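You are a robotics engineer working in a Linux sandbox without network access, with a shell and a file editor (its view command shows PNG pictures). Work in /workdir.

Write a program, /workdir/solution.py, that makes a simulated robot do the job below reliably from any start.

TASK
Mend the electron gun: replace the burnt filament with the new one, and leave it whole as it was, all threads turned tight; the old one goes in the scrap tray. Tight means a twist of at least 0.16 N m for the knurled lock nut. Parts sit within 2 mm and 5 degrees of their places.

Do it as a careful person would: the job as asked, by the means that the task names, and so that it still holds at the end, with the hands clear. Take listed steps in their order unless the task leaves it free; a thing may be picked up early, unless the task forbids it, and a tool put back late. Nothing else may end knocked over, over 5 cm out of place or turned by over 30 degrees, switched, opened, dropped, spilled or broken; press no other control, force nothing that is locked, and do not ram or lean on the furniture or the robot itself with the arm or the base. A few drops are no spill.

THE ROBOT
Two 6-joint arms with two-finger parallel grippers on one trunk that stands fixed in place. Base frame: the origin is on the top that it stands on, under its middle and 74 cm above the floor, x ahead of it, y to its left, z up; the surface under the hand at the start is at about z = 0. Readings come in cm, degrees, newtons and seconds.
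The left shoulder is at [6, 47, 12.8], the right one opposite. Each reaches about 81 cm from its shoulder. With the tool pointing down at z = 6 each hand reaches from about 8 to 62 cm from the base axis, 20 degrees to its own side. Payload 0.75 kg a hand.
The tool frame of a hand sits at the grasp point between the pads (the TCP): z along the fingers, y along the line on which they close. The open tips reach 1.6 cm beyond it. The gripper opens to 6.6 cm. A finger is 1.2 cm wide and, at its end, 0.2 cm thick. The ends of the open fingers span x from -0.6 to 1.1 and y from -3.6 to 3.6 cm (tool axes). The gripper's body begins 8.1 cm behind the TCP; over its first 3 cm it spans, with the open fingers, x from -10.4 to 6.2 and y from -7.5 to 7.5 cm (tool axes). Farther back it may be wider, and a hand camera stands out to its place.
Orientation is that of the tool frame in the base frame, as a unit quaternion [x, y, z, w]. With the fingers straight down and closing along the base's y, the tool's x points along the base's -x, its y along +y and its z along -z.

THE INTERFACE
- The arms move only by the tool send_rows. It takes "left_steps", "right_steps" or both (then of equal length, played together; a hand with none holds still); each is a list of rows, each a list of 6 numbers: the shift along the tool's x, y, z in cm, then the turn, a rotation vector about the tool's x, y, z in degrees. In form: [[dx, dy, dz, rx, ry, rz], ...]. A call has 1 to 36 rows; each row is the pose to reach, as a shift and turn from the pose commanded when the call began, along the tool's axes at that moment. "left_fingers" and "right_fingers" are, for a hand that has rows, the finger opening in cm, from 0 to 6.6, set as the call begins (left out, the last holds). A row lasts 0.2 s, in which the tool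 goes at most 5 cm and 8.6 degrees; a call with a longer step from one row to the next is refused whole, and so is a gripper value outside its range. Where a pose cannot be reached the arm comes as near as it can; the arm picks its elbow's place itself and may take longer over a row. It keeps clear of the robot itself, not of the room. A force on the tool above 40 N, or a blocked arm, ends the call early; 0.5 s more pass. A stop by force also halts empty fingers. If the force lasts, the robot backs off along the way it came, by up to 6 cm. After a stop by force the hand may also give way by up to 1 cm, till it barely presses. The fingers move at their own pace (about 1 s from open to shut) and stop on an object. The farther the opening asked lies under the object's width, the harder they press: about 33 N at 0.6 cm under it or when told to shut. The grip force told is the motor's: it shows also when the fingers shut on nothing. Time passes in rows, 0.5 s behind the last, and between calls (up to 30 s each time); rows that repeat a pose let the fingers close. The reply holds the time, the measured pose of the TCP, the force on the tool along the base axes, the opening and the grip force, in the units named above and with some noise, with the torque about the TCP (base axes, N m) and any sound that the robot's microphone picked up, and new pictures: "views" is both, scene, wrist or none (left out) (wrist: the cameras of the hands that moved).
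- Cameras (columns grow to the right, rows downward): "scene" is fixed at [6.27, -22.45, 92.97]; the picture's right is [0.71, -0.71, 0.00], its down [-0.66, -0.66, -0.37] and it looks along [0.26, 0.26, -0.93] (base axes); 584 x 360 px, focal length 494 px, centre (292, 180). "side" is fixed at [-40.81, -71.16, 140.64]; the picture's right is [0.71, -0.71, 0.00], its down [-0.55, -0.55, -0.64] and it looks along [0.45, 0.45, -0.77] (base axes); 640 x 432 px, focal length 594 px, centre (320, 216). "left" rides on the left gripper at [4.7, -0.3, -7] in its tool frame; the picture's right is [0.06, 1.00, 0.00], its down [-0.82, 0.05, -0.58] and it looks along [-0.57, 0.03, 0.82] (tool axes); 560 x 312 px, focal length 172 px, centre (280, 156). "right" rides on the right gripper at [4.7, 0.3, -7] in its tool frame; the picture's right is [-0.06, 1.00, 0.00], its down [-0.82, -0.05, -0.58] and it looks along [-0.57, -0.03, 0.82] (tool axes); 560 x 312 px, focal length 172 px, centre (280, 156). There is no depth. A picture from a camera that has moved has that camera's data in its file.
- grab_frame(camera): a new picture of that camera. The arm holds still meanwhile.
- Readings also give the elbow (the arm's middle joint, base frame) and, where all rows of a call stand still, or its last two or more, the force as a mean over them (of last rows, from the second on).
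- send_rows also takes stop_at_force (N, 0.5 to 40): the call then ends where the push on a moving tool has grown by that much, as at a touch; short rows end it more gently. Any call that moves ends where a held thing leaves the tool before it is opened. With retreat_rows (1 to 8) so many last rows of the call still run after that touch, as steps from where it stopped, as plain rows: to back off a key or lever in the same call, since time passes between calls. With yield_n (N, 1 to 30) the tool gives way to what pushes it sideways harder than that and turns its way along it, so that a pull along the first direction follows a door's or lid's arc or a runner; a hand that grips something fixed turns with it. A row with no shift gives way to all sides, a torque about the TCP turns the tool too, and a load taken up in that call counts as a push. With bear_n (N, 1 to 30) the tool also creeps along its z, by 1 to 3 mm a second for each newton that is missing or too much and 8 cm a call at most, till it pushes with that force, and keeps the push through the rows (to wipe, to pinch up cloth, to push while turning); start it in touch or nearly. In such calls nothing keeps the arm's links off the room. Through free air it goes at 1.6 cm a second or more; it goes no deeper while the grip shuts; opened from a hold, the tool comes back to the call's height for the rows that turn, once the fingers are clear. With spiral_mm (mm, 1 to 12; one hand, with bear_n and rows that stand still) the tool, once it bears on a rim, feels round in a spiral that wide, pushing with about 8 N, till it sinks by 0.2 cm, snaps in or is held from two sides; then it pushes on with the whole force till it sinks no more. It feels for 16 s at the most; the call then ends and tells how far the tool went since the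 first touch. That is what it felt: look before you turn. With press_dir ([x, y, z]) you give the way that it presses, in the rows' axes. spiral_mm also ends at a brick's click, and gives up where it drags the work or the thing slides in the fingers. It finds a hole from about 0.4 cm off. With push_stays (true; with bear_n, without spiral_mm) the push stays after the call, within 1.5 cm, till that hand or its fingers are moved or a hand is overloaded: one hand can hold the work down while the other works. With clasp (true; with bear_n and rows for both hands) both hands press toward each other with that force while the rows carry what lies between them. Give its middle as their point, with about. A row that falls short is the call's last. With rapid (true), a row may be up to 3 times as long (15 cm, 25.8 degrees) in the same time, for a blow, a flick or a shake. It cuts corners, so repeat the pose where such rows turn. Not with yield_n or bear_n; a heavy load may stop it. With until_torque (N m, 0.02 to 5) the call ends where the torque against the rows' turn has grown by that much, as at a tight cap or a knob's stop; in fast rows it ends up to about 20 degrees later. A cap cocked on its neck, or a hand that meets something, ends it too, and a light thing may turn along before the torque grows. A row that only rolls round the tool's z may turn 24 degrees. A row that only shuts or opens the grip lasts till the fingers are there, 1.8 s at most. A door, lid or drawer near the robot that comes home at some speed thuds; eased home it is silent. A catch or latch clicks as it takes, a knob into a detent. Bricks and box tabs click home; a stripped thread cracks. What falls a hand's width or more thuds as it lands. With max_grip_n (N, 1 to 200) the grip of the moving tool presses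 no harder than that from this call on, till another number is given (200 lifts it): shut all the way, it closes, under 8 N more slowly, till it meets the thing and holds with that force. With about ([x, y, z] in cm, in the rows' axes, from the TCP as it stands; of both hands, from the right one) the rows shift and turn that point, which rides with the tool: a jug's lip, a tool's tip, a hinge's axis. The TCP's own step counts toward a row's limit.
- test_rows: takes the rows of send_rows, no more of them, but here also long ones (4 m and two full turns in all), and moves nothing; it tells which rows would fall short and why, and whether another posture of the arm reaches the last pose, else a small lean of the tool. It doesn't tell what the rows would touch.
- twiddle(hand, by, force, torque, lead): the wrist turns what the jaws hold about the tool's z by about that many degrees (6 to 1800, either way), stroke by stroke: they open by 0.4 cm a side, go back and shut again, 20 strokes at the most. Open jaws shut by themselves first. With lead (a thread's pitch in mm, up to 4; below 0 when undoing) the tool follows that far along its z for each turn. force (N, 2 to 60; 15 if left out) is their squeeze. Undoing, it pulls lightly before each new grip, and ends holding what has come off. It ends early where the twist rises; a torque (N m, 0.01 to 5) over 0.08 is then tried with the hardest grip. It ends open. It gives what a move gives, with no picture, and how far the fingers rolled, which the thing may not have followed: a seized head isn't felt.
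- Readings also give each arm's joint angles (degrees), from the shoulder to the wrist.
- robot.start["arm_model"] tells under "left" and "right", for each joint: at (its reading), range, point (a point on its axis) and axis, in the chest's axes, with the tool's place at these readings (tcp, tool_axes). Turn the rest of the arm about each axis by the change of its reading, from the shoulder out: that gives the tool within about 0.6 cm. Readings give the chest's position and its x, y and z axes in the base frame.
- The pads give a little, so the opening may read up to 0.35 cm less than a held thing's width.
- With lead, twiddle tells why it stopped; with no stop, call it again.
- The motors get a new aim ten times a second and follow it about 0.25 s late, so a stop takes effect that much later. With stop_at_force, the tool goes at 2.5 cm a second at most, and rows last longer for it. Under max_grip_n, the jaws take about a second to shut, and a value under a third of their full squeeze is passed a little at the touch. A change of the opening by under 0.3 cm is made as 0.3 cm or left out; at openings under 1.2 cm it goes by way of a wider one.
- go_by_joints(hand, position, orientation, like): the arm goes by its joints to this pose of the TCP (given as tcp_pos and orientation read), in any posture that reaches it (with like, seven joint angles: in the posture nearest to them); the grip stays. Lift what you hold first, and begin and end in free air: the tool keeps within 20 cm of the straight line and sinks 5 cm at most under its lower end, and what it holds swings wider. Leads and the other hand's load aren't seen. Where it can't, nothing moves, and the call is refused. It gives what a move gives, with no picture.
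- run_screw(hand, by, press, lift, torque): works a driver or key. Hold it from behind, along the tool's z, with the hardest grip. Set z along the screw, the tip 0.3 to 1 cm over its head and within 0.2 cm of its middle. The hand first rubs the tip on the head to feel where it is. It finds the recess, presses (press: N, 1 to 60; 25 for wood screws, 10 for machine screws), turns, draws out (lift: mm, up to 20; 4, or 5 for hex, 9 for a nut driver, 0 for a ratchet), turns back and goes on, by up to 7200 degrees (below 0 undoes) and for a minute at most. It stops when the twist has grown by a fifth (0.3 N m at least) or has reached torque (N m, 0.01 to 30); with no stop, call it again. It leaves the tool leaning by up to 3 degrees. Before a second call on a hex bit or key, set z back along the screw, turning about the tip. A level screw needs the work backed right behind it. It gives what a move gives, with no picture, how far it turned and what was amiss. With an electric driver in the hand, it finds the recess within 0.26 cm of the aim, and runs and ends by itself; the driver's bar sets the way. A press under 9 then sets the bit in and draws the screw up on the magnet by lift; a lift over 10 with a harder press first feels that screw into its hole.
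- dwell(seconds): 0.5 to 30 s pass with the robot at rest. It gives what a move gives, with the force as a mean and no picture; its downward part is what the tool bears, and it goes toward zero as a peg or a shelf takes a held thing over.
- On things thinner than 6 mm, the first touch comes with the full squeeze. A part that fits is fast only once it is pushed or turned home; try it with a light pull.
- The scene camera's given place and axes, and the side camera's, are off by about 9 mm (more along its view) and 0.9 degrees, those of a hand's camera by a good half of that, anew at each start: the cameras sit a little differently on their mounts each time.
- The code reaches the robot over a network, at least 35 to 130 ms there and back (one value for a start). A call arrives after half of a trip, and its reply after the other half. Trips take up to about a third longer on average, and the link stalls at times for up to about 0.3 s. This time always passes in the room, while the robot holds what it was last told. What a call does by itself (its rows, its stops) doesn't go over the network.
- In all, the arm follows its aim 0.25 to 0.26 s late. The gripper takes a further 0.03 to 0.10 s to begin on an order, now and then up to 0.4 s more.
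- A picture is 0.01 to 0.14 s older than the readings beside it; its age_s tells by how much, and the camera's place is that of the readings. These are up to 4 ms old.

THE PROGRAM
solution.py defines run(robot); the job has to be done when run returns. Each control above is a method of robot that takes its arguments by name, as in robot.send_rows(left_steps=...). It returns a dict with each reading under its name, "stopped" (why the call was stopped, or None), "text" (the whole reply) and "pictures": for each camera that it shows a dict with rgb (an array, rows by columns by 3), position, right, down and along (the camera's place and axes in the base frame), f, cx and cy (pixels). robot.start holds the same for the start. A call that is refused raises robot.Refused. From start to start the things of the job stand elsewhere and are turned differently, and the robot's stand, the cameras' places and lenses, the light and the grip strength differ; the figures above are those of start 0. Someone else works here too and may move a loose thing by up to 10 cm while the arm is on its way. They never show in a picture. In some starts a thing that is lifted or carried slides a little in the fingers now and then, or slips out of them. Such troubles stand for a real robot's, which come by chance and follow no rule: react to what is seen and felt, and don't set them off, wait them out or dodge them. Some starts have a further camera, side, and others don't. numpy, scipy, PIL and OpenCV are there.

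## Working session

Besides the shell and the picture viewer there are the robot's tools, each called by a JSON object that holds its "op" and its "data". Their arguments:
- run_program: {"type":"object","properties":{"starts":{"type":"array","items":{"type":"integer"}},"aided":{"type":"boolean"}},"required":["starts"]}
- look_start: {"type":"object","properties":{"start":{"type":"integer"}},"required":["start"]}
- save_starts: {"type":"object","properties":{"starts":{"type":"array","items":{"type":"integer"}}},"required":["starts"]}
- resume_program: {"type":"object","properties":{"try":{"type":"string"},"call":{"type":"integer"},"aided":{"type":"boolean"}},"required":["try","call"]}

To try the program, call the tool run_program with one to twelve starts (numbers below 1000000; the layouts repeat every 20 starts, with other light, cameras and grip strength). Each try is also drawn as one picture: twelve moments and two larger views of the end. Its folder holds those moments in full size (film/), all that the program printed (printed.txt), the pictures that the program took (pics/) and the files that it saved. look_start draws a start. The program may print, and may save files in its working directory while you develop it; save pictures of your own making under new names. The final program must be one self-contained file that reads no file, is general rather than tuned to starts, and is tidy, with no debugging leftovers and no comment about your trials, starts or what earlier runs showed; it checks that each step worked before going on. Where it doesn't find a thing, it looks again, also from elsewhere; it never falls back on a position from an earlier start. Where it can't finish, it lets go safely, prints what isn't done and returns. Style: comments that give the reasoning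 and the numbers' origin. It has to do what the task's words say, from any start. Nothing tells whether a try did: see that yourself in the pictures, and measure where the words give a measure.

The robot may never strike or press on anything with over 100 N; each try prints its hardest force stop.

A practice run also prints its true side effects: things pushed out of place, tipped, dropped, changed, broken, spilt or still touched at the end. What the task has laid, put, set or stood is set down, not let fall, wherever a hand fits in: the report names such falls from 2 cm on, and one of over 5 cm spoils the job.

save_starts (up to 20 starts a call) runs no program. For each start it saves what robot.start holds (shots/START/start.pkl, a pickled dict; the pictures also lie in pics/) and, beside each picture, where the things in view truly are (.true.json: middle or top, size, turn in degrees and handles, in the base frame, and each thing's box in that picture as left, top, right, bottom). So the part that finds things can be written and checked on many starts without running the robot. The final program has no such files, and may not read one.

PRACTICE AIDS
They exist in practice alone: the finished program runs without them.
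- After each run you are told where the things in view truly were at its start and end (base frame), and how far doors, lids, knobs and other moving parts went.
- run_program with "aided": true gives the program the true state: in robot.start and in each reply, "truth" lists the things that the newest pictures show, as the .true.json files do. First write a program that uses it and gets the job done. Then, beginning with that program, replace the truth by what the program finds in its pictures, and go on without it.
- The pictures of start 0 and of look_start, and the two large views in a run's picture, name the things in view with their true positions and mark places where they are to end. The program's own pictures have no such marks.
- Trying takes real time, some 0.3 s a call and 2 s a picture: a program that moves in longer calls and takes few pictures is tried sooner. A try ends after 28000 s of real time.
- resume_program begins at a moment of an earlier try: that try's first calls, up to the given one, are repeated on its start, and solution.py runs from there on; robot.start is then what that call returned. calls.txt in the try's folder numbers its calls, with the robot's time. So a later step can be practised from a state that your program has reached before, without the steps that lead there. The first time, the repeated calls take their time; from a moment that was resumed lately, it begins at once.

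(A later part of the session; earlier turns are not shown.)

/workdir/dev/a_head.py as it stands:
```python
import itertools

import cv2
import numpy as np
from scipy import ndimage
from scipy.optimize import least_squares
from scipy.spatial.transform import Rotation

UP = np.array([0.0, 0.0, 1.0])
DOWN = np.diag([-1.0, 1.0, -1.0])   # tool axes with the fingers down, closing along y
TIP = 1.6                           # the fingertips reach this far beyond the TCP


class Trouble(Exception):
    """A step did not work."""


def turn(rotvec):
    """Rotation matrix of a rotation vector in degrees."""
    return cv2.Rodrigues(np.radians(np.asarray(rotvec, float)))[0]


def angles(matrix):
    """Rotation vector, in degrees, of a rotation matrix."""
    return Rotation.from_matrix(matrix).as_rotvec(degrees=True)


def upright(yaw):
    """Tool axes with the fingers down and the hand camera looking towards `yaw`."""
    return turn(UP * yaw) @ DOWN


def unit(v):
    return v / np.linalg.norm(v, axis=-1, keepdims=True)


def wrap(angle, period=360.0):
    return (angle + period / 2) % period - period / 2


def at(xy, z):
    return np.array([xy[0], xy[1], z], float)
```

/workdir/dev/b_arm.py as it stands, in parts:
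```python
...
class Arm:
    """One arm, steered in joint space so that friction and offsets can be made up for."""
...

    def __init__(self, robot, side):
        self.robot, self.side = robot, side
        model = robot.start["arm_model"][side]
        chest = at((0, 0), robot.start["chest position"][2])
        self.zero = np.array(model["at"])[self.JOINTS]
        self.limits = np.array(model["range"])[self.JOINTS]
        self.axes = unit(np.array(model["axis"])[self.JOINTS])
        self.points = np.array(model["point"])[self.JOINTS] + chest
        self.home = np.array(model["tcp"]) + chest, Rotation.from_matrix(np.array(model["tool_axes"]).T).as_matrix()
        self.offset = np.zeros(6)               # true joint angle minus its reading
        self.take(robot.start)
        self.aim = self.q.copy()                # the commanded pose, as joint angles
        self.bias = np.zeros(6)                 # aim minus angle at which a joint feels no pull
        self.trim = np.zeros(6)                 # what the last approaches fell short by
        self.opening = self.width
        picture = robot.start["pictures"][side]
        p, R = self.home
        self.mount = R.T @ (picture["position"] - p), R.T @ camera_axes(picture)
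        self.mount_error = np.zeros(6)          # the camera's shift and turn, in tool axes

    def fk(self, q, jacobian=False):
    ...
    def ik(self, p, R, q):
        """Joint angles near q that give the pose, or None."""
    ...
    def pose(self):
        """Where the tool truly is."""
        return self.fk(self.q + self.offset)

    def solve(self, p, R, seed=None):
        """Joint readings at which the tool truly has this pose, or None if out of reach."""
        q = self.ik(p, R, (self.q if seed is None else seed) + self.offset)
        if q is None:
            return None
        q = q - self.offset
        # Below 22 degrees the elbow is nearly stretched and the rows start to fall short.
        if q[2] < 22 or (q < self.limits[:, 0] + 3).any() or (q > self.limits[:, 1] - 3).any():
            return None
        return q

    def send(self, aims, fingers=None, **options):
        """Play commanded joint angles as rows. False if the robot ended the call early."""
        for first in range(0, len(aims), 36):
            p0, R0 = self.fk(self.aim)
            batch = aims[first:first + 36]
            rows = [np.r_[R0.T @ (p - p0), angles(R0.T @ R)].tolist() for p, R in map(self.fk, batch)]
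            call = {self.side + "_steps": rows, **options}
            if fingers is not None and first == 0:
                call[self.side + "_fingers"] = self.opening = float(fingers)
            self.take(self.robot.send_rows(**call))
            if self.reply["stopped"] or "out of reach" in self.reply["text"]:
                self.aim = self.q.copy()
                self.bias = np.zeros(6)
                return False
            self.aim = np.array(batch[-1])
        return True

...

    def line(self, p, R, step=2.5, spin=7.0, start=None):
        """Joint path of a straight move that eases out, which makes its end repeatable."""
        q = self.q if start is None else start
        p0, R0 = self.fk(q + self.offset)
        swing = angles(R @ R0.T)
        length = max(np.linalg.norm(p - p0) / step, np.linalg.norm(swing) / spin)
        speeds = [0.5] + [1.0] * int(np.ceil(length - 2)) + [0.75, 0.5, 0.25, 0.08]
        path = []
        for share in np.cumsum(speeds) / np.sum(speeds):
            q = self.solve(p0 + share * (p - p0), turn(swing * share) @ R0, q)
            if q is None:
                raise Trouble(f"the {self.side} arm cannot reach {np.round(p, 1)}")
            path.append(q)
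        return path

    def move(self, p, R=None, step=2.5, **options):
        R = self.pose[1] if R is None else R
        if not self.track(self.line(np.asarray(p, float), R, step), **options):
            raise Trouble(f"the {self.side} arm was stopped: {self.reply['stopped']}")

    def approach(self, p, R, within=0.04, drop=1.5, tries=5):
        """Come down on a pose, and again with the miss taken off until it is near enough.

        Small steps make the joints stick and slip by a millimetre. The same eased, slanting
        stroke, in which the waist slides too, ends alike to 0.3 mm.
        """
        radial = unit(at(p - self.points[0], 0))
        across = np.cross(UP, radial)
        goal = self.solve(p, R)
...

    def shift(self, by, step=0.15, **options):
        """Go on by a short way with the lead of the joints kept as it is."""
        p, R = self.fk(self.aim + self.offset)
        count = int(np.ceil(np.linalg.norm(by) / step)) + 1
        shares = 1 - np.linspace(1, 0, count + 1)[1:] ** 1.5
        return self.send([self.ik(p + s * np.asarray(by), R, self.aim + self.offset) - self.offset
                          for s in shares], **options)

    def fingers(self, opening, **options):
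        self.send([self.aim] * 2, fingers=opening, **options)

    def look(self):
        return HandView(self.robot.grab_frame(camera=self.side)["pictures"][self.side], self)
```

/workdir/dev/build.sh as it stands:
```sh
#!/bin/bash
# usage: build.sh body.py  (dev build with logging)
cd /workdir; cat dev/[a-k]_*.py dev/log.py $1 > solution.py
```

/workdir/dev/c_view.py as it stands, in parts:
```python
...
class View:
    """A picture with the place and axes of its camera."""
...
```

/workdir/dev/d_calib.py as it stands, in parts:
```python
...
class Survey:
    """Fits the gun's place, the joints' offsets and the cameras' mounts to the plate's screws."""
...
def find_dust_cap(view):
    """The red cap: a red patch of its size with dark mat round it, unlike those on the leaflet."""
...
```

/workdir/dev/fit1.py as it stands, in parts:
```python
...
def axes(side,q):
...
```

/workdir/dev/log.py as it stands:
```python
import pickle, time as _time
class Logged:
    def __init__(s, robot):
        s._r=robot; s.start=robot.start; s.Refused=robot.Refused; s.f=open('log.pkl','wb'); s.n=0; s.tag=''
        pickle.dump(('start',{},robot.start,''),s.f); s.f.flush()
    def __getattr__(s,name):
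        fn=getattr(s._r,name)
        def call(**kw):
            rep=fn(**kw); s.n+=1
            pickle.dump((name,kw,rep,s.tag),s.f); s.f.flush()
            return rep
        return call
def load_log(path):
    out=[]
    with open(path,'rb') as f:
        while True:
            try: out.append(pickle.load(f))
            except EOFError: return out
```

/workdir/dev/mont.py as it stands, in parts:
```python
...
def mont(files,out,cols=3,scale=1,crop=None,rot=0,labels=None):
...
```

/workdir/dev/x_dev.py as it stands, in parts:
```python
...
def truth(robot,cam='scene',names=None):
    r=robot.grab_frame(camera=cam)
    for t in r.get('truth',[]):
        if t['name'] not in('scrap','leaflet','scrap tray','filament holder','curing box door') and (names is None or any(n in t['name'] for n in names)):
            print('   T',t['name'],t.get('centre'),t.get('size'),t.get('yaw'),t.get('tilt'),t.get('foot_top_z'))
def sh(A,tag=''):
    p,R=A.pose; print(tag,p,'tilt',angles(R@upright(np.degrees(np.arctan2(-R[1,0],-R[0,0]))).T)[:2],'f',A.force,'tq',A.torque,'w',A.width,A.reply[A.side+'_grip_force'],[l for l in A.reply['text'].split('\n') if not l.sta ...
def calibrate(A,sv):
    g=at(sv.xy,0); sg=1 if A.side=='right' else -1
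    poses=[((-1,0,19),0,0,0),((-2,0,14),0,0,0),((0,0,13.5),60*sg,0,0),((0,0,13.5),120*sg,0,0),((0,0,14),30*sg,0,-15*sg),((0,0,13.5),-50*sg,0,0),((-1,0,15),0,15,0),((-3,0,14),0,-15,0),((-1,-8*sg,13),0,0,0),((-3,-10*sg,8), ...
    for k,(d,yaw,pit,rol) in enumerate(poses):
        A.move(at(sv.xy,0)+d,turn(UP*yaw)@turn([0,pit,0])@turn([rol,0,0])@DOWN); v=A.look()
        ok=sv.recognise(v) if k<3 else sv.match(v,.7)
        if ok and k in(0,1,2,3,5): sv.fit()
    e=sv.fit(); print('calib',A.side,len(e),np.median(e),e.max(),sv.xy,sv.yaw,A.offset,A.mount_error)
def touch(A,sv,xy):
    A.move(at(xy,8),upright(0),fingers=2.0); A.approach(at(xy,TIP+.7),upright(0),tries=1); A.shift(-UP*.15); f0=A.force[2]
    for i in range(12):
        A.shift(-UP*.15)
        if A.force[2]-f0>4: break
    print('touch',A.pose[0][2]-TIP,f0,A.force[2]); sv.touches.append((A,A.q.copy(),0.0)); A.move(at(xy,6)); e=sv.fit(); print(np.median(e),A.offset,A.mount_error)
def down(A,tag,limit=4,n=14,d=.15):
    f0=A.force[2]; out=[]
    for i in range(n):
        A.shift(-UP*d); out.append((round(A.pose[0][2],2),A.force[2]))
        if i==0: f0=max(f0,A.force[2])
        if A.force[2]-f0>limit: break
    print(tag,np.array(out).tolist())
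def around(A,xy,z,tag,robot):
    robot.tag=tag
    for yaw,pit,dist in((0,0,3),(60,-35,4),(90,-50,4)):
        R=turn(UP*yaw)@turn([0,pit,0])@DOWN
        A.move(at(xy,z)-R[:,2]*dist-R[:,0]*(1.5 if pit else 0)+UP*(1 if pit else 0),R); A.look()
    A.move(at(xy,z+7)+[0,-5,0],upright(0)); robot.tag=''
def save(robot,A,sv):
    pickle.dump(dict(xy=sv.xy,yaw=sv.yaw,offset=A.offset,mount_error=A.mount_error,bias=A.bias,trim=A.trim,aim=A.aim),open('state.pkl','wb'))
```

View /tmp/m.png

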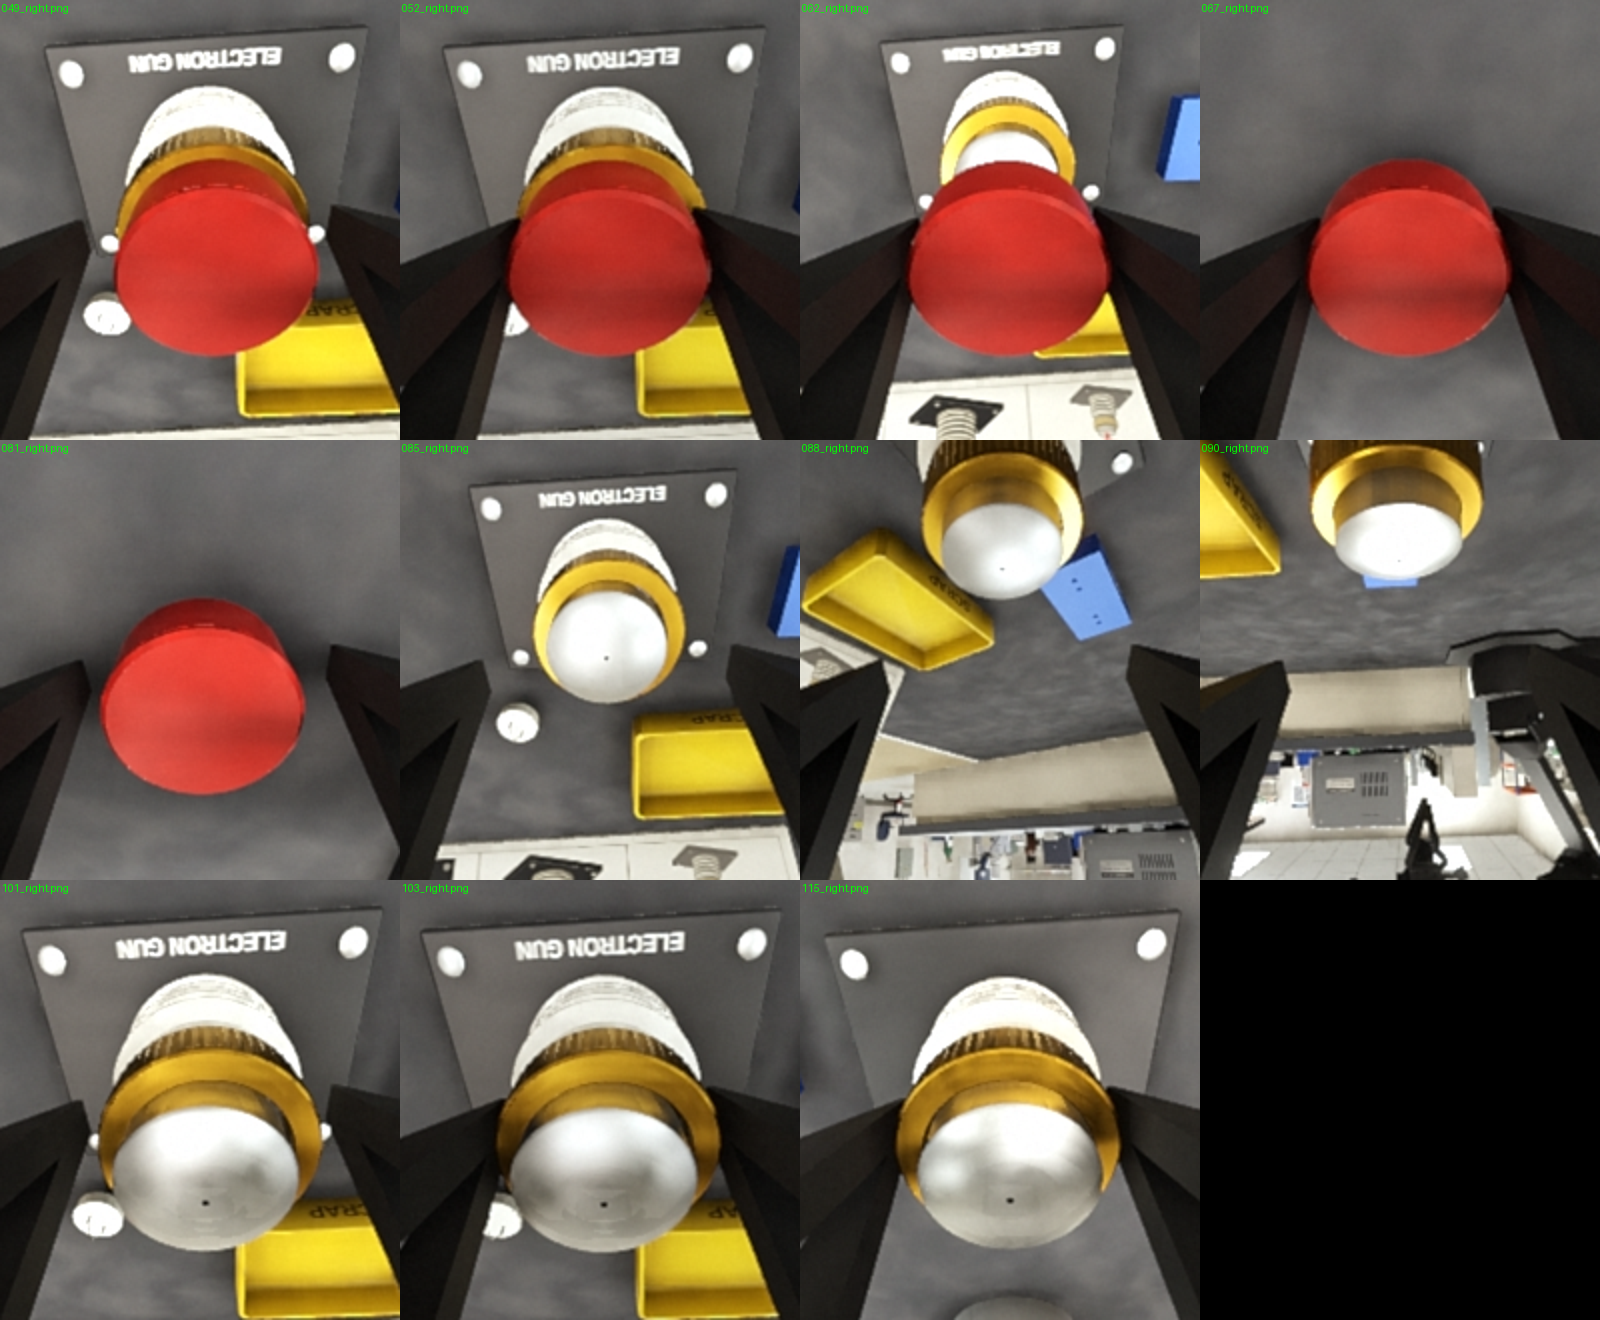

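```bash
cd /workdir
python3 - <<'E'
s=open('dev/b_arm.py').read()
a=s.index("    def solve("); b=s.index("    def send(")
s=s[:a]+'''    def solve(self, p, R, seed=None):
        """Joint readings at which the tool truly has this pose, or None if out of reach."""
        q = self.ik(p, R, (self.q if seed is None else seed) + self.offset)
        if q is None:
            return None
        q = q - self.offset
        q[5] = wrap(q[5])
        # Below 22 degrees the elbow is nearly stretched and the rows start to fall short.
        if q[2] < 22 or (q < self.limits[:, 0] + 3).any() or (q > self.limits[:, 1] - 3).any():
            return None
        return q

'''+s[b:]
a=s.index("    def line("); b=s.index("    def move(")
s=s[:a]+'''    def line(self, p, R, step=2.5):
        """Joint path of a straight move that eases out, which makes its end repeatable."""
        goal, (p0, R0) = self.solve(p, R), self.pose
        if goal is None:
            raise Trouble(f"the {self.side} arm cannot reach {np.round(p, 1)}")
        # The roll is counted on the last joint, so that it goes the way that has room.
        roll = goal[5] - self.q[5]
        unrolled = self.fk(np.r_[goal[:5], self.q[5]] + self.offset)[1]
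        swing = angles(unrolled @ R0.T)
        length = max(np.linalg.norm(p - p0) / step, (np.linalg.norm(swing) + abs(roll)) / 7)
        speeds = [0.5] + [1.0] * int(np.ceil(length - 2)) + [0.75, 0.5, 0.25, 0.08]
        path, q = [], self.q
        for share in np.cumsum(speeds) / np.sum(speeds):
            q = self.ik(p0 + share * (p - p0), turn(swing * share) @ R0, q + self.offset)
            if q is None or q[2] < 16:
                raise Trouble(f"the {self.side} arm cannot go straight to {np.round(p, 1)}")
            q = q - self.offset
            path.append(q + [0, 0, 0, 0, 0, share * roll])
        return path

'''+s[b:]
a=s.index("    def approach("); b=s.index("    def shift(")
s=s[:a]+'''    def approach(self, p, R, within=0.04, tries=5):
        """Come down on a pose, and again with the miss taken off until it is near enough.

        Small steps make the joints stick and slip by a millimetre, but the same eased stroke,
        in which every joint slides, ends alike to 0.3 mm. It starts about 2 cm higher.
        """
        goal = self.solve(p, R)
        if goal is None:
            raise Trouble(f"the {self.side} arm cannot reach {np.round(p, 1)}")
        slack = self.SLACK * np.sign(self.STROKE)
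        for attempt in range(tries):
            back = self.line(*self.fk(goal - self.STROKE + self.offset))
            aims = [q + self.bias - slack * min(1, (k + 1) / 2) for k, q in enumerate(back)]
            aims += [goal - self.STROKE * s ** 2 + self.bias + slack + self.trim
                     for s in np.r_[np.linspace(1, 0, 10), 0]]
            if not self.send(aims):
                raise Trouble(f"the {self.side} arm was stopped: {self.reply['stopped']}")
            self.trim += (0.8 if attempt == 0 else 0.6) * np.clip(goal - self.q, -0.7, 0.7)
            miss = p - self.pose[0]
            if np.linalg.norm(miss[:2]) < within and abs(miss[2]) < 3 * within:
                break
        return miss

    def roll(self, by, rise=0.0, step=7.0, **options):
        """Turn about the tool's own axis, to the left as seen from above, and rise meanwhile."""
        p, R = self.fk(self.aim + self.offset)
        end = self.ik(p + UP * rise, R, self.aim + self.offset) - self.offset
        end[5] += by * np.sign(self.axes[5] @ self.home[1][:, 2]) * -1
        shares = np.linspace(0, 1, int(np.ceil(abs(by) / step)) + 1)[1:]
        return self.send([self.aim + (end - self.aim) * s for s in shares], **options)

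'''+s[b:]
s=s.replace("""
    def __init__(self, robot, side):""","""    # The joints' travel in an approach: well over their slack, and nearly straight down.
    STROKE = np.array([0.8, 1.2, 1.4, 0.8, -2.6, 1.2])

    def __init__(self, robot, side):""")
open('dev/b_arm.py','w').write(s)
E
cat > /tmp/body.py <<'E'
def park(A,robot,s,z,name):
    R=upright(0); robot.tag='held '+name; A.look(); truth(robot,'right',[name]); robot.tag=''
    A.move(at(s,15),R); A.approach(at(s,z+.6),R,tries=1); down(A,'set'); A.fingers(6.6); A.move(at(s,9),R); robot.tag='parked '+name; A.look(); robot.tag=''; A.move(at(s,16),R)
def run(robot):
    robot=Logged(robot)
    A=Arm(robot,'right'); L=Arm(robot,'left')
    L.move([22,38,25],upright(0))
    sv=Survey(find_dust_cap(View(robot.start['pictures']['scene'])))
    calibrate(A,sv); g=sv.xy; R=upright(0)
    touch(A,sv,g+[-3,-15]); g=sv.xy+[.05,.05]
    A.move(at(g+[-3,-15],15),fingers=6.6); A.move(at(g,14),R); print(A.approach(at(g,10.1),R))
    A.fingers(0); A.move(at(g,15),R,step=.7)
    park(A,robot,g+[-10,-14],1.9,'dust')
    A.move(at(g,14),R); print(A.approach(at(g,8.3),R)); A.fingers(0)
    for k in range(8):
        A.roll(1,step=1); print(A.torque[2],A.q[5].round(1),end='; ')
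    for k in range(9):
        A.roll(150,rise=.08); sh(A,'turned'); z=A.pose[0][2]; truth(robot,'right',['nut'])
        A.shift(UP*.5); A.shift(UP*.4); print('pull',A.pose[0][2]-z,A.force)
        if A.pose[0][2]-z>.25: break
        A.shift(-UP*.7); A.fingers(6.4); A.roll(-150); A.approach(at(g,z),R,tries=2); A.fingers(0)
    A.roll(-150,rise=.4); A.move(at(g,14),R,step=.6); truth(robot,'right',['nut','grid'])
    park(A,robot,g+[-2,-14],1.9,'nut')
    around(A,g+[0,0],8,'nonut',robot)
    A.move(at(g,14),R); print(A.approach(at(g,9.7),R)); A.fingers(0); sh(A,'grid'); A.move(at(g,14),R,step=.5)
    park(A,robot,g+[6,-14],2.5,'grid')
    around(A,g,7,'nogrid',robot); truth(robot)
    save(robot,A,sv)
E
cat dev/x_dev.py /tmp/body.py > /tmp/b2.py; dev/build.sh /tmp/b2.py
```

```text
(no output)
```

{"op": "run_program", "data": {"starts": [0], "aided": true}}

```text
start 0: the program crashed; ended at 352 s after 157 calls; force stops 0; side effects: none; picture: runs/009_start0/film.png
truly, at the start (base frame, cm): new filament middle [31.5, -6.7, 1.5], turned -143.0 degrees; dust cap middle [23.0, -0.5, 9.3], turned -90.0 degrees; knurled lock nut middle [23.0, -0.5, 7.3], turned -90.0 degrees; scrap top [36.1, 7.0, 0.4], turned -90.0 degrees; leaflet middle [55.2, -6.0, 13.3], turned -88.0 degrees; filament holder middle [24.0, 13.5, 0.8], turned -91.0 degrees; scrap tray middle [36.1, 7.0, 1.3], turned -90.0 degrees
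truly, at the end (base frame, cm): new filament middle [31.5, -6.7, 1.5], turned -143.0 degrees; grid cap middle [23.0, -0.5, 8.5], turned -90.0 degrees; dust cap middle [13.5, -14.6, 1.1], turned -91.0 degrees; knurled lock nut middle [23.0, -0.5, 7.7], turned 172.0 degrees; scrap top [36.1, 7.0, 0.4], turned -90.0 degrees; filament holder middle [24.0, 13.5, 0.8], turned -91.0 degrees; scrap tray middle [36.1, 7.0, 1.3], turned -90.0 degrees; leaflet middle [55.2, -6.0, 13.3], turned -88.0 degrees; curing box door middle [45.7, 73.9, 25.2], turned to 0.0 degrees (shut 0.0, open 110.0); curing box middle [35.1, 77.0, 24.5], turned 90.0 degrees
truly, parts that move: curing box door turns from 0 (shut) to 110 (open) degrees: 0 at the start, 0 to 0 on the way, 0 at the end
.8] 67.0 0 [6.4, 8.2]
pull 0.024471214315340717 [-1.5 -5.9 -9.7]
turned [23.02 -0.69  8.3 ] tilt [0.19 0.22] f [-0.3 -2.3  1.6] tq [-0.15 -0.06 -0.11] w 5.26 32.5 []
   T knurled lock nut [23.0, -0.5, 7.4] [5.4, 5.4, 1.8] -143.0 0 [6.5, 8.3]
pull 0.0 [-0.5 -3.9 -9.1]
turned [23.14 -0.76  8.33] tilt [ 0.26 -0.  ] f [1.5 0.2 2.2] tq [-0.59  0.07 -0.05] w 5.23 32.6 []
   T knurled lock nut [23.0, -0.5, 7.4] [5.4, 5.4, 1.8] 8.0 0 [6.5, 8.3]
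pull 0.017858796861279558 [ 0.  -5.8 -9.7]
turned [23.2  -0.79  8.07] tilt [-0.21  0.14] f [2.6 2.1 2.5] tq [-0.43 -0.01 -0.03] w 5.23 33.2 []
   T knurled lock nut [23.0, -0.5, 7.5] [5.4, 5.4, 1.8] 158.0 0 [6.6, 8.4]
pull 0.01678621713012518 [-0.5 -3.9 -9.5]
turned [23.03 -0.69  8.03] tilt [0.19 0.43] f [2.  5.7 5.4] tq [-0.5   0.16 -0.13] w 5.26 32.6 []
   T knurled lock nut [23.0, -0.5, 7.5] [5.4, 5.4, 1.8] -53.0 0 [6.6, 8.4]
pull 0.008849046034747232 [-0.7 -0.7 -9.1]
turned [23.04 -0.69  7.96] tilt [0.25 0.1 ] f [1.9 3.7 5.2] tq [-0.45  0.13 -0.1 ] w 5.26 32.6 []
   T knurled lock nut [23.0, -0.5, 7.6] [5.4, 5.4, 1.8] 97.0 0 [6.7, 8.5]
pull 0.011057096996481164 [-0.1 -1.4 -8.4]
turned [23.12 -0.74  7.85] tilt [-0.2  -0.16] f [-0.2 -3.3  3.9] tq [ 0.19 -0.27 -0.05] w 5.23 33.1 []
   T knurled lock nut [23.0, -0.5, 7.6] [5.4, 5.4, 1.8] -113.0 0 [6.7, 8.5]
pull 0.015169793827034539 [ -0.2  -4.9 -10.8]
turned [23.02 -0.67  7.81] tilt [0.18 0.31] f [-0.8 -2.   1.1] tq [-0.37  0.01 -0.11] w 5.26 33.1 []
   T knurled lock nut [23.0, -0.5, 7.6] [5.4, 5.4, 1.8] 37.0 0 [6.7, 8.5]
pull 0.013745024978238263 [ 0.8 -2.4 -9.3]
turned [23.13 -0.73  7.8 ] tilt [-0.17 -0.18] f [-2.  -7.4  1.7] tq [ 0.31 -0.16 -0.09] w 5.26 33.2 []
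   T knurled lock nut [23.0, -0.5, 7.7] [5.4, 5.4, 1.8] -174.0 0 [6.8, 8.6]
pull 0.0134916292756877 [ 0.1 -5.2 -8.9]
Traceback (most recent call last):
  File "solution.py", line 517, in run
    A.roll(-150,rise=.4); A.move(at(g,14),R,step=.6); truth(robot,'right',['nut','grid'])
                          ~~~~~~^^^^^^^^^^^^^^^^^^^^
  File "solution.py", line 186, in move
    raise Trouble(f"the {self.side} arm was stopped: {self.reply['stopped']}")
<run_path>.Trouble: the right arm was stopped: stopped in row 17 (right hand): the held thing left the tool; the commanded pose is now the measured one
```

```bash
cd /workdir; head -c 3300 runs/009_start0/printed.txt | cut -c1-200 | sed 's/  */ /g'; cat > dev/tags.py <<'E'
import sys;sys.path.insert(0,'/workdir/dev');from mont import *; from log import *
def tagged(run,pat):
    import re
    return [(t,rep['pictures'][kw['camera']]['rgb']) for n,kw,rep,t in load_log(f'/workdir/runs/{run}/log.pkl') if n=='grab_frame' and re.search(pat,t)]
if __name__=='__main__':
    T=tagged(sys.argv[1],sys.argv[2]); crop=eval(sys.argv[3]) if len(sys.argv)>3 else (180,20,380,240)
    mont([x[1] for x in T],'/tmp/m.png',int(sys.argv[4]) if len(sys.argv)>4 else 4,float(sys.argv[5]) if len(sys.argv)>5 else 2,crop,labels=[x[0] for x in T])
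E
python3 dev/tags.py 009_start0 'no|parked (n|g)'
```

```text
calib right 33 0.12154728176038686 0.4827149271898102 [22.93 -0.64] -0.3060811462257162 [ 0. 0.12 -0.18 -0.74 0.69 1.02] [ 0.1 -0.13 0.3 0.07 0.21 0.08]
touch 0.0789499616613738 3.2 9.0
0.1067469359910654 [ 0. 0.22 -0.21 -0.77 0.81 1.01] [ 0.1 -0.18 0.24 -0.06 0.21 0.09]
[ 0.01 0.01 -0.08]
 T dust cap [23.1, -0.4, 13.9] [4.7, 4.7, 2.1] -90.0 0 [12.9, 15.0]
set [[2.33, 2.9], [2.22, 3.7], [1.99, 2.5], [1.92, 5.9], [1.91, 9.5]]
[ 0.02 -0.11 0. ]
-0.3 68.7; -0.38 67.9; -0.41 66.6; -0.36 66.1; -0.38 65.0; -0.42 63.9; -0.38 62.8; -0.38 61.6; turned [23.09 -0.69 8.29] tilt [0.21 0.18] f [-0.1 -4.3 1.8] tq [-0.33 0.07 -0.12] w 5.33 32.9 []
 T knurled lock nut [23.0, -0.5, 7.3] [5.4, 5.4, 1.8] 67.0 0 [6.4, 8.2]
pull 0.024471214315340717 [-1.5 -5.9 -9.7]
turned [23.02 -0.69 8.3 ] tilt [0.19 0.22] f [-0.3 -2.3 1.6] tq [-0.15 -0.06 -0.11] w 5.26 32.5 []
 T knurled lock nut [23.0, -0.5, 7.4] [5.4, 5.4, 1.8] -143.0 0 [6.5, 8.3]
pull 0.0 [-0.5 -3.9 -9.1]
turned [23.14 -0.76 8.33] tilt [ 0.26 -0. ] f [1.5 0.2 2.2] tq [-0.59 0.07 -0.05] w 5.23 32.6 []
 T knurled lock nut [23.0, -0.5, 7.4] [5.4, 5.4, 1.8] 8.0 0 [6.5, 8.3]
pull 0.017858796861279558 [ 0. -5.8 -9.7]
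turned [23.2 -0.79 8.07] tilt [-0.21 0.14] f [2.6 2.1 2.5] tq [-0.43 -0.01 -0.03] w 5.23 33.2 []
 T knurled lock nut [23.0, -0.5, 7.5] [5.4, 5.4, 1.8] 158.0 0 [6.6, 8.4]
pull 0.01678621713012518 [-0.5 -3.9 -9.5]
turned [23.03 -0.69 8.03] tilt [0.19 0.43] f [2. 5.7 5.4] tq [-0.5 0.16 -0.13] w 5.26 32.6 []
 T knurled lock nut [23.0, -0.5, 7.5] [5.4, 5.4, 1.8] -53.0 0 [6.6, 8.4]
pull 0.008849046034747232 [-0.7 -0.7 -9.1]
turned [23.04 -0.69 7.96] tilt [0.25 0.1 ] f [1.9 3.7 5.2] tq [-0.45 0.13 -0.1 ] w 5.26 32.6 []
 T knurled lock nut [23.0, -0.5, 7.6] [5.4, 5.4, 1.8] 97.0 0 [6.7, 8.5]
pull 0.011057096996481164 [-0.1 -1.4 -8.4]
turned [23.12 -0.74 7.85] tilt [-0.2 -0.16] f [-0.2 -3.3 3.9] tq [ 0.19 -0.27 -0.05] w 5.23 33.1 []
 T knurled lock nut [23.0, -0.5, 7.6] [5.4, 5.4, 1.8] -113.0 0 [6.7, 8.5]
pull 0.015169793827034539 [ -0.2 -4.9 -10.8]
turned [23.02 -0.67 7.81] tilt [0.18 0.31] f [-0.8 -2. 1.1] tq [-0.37 0.01 -0.11] w 5.26 33.1 []
 T knurled lock nut [23.0, -0.5, 7.6] [5.4, 5.4, 1.8] 37.0 0 [6.7, 8.5]
pull 0.013745024978238263 [ 0.8 -2.4 -9.3]
turned [23.13 -0.73 7.8 ] tilt [-0.17 -0.18] f [-2. -7.4 1.7] tq [ 0.31 -0.16 -0.09] w 5.26 33.2 []
 T knurled lock nut [23.0, -0.5, 7.7] [5.4, 5.4, 1.8] -174.0 0 [6.8, 8.6]
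pull 0.0134916292756877 [ 0.1 -5.2 -8.9]
Traceback (most recent call last):
 File "solution.py", line 517, in run
 A.roll(-150,rise=.4); A.move(at(g,14),R,step=.6); truth(robot,'right',['nut','grid'])
 ~~~~~~^^^^^^^^^^^^^^^^^^^^
 File "solution.py", line 186, in move
 raise Trouble(f"the {self.side} arm was stopped: {self.reply['stopped']}")
<run_path>.Trouble: the right arm was stopped: stopped in row 17 (right hand): the held thing left the tool; the commanded pose is now the measured oneTraceback (most recent call last):
  File "/workdir/dev/tags.py", line 7, in <module>
    mont([x[1] for x in T],'/tmp/m.png',int(sys.argv[4]) if len(sys.argv)>4 else 4,float(sys.argv[5]) if len(sys.argv)>5 else 2,crop,labels=[x[0] for x in T])
    ~~~~^^^^^^^^^^^^^^^^^^^^^^^^^^^^^^^^^^^^^^^^^^^^^^^^^^^^^^^^^^^^^^^^^^^^^^^^^^^^^^^^^^^^^^^^^^^^^^^^^^^^^^^^^^^^^^^^^^^^^^^^^^^^^^^^^^^^^^^^^^^^^^^^^^^^^^
  File "/workdir/dev/mont.py", line 12, in mont
    w=max(i.width for i in ims);h=max(i.height for i in ims)
ValueError: max() iterable argument is empty
```

View /tmp/m.png

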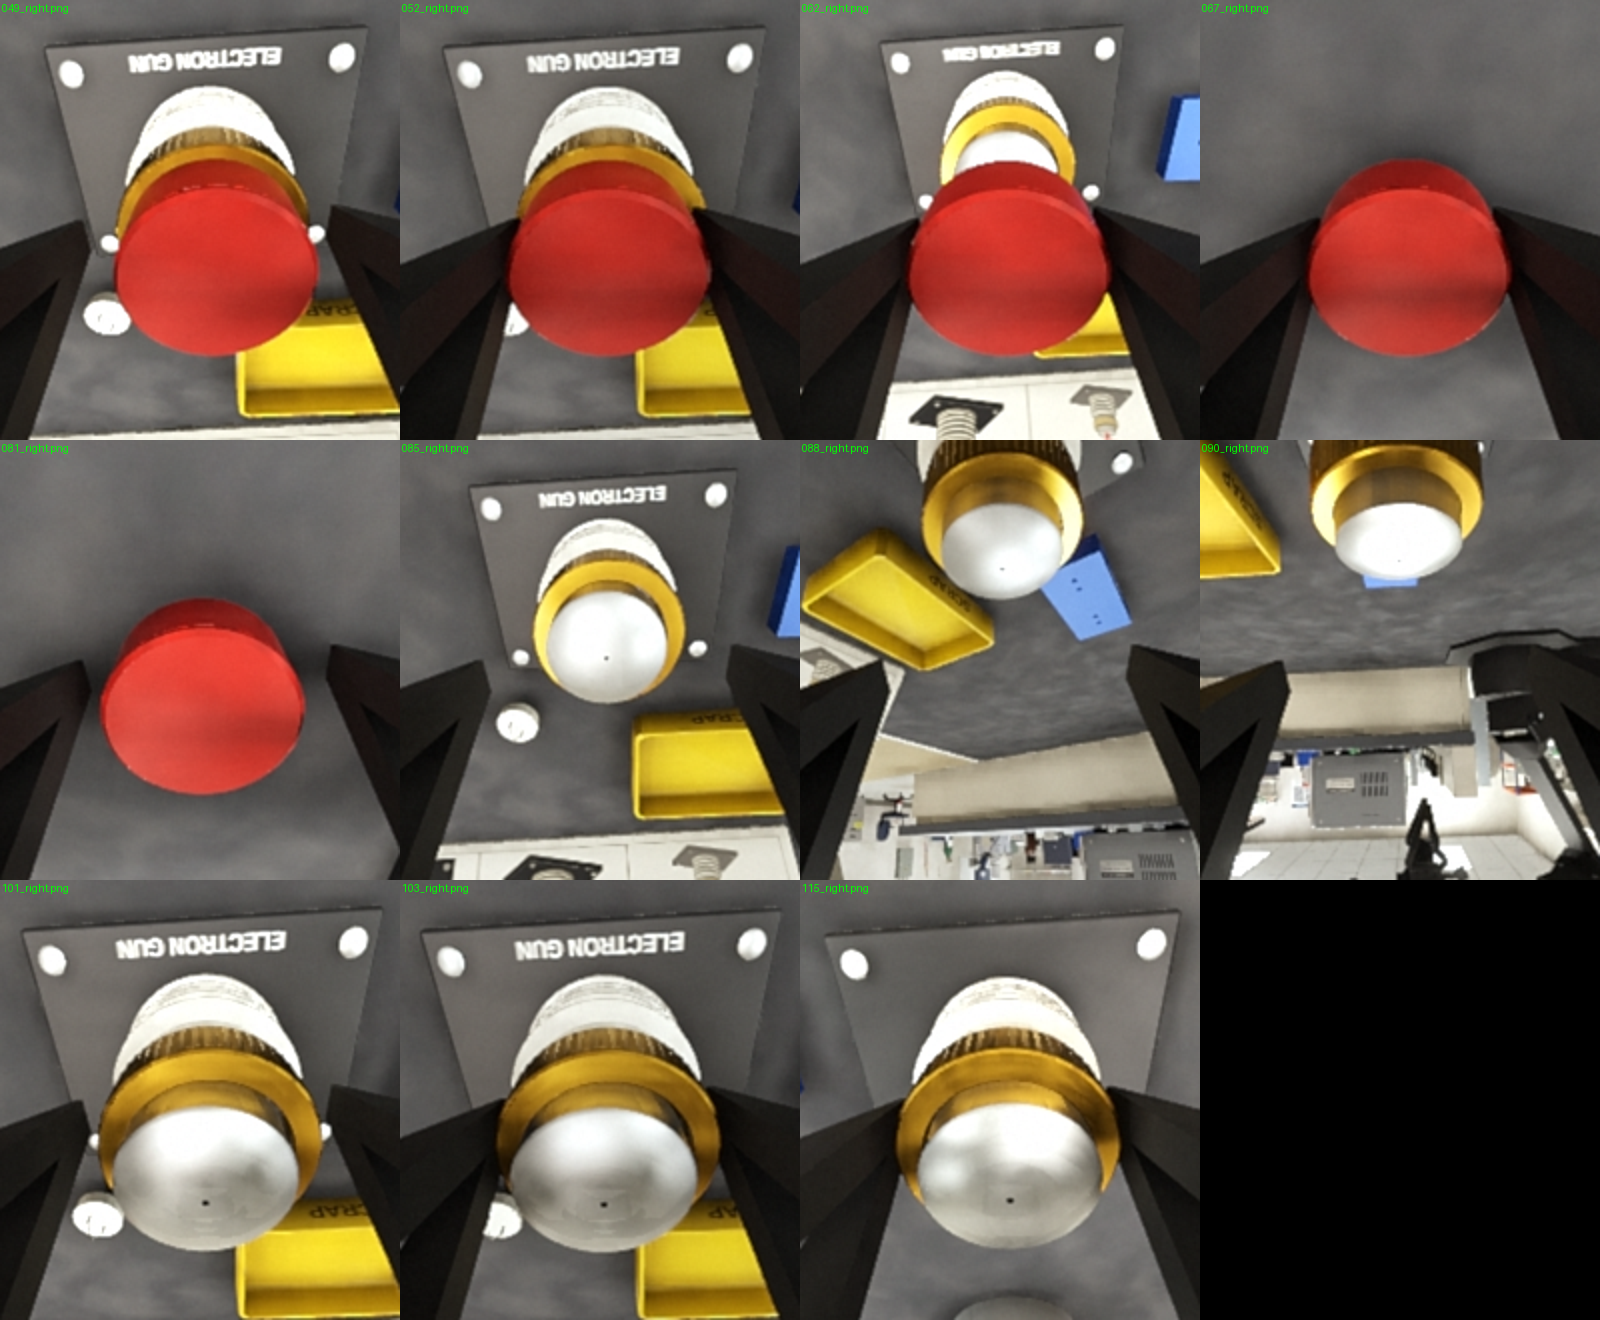

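```bash
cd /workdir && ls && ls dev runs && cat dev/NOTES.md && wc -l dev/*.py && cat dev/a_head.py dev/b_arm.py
```

```text
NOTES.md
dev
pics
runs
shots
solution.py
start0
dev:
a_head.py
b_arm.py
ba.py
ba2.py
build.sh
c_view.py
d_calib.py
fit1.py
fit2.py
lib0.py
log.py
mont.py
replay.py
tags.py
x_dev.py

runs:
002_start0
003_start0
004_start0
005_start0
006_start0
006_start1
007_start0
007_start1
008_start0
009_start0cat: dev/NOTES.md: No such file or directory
```

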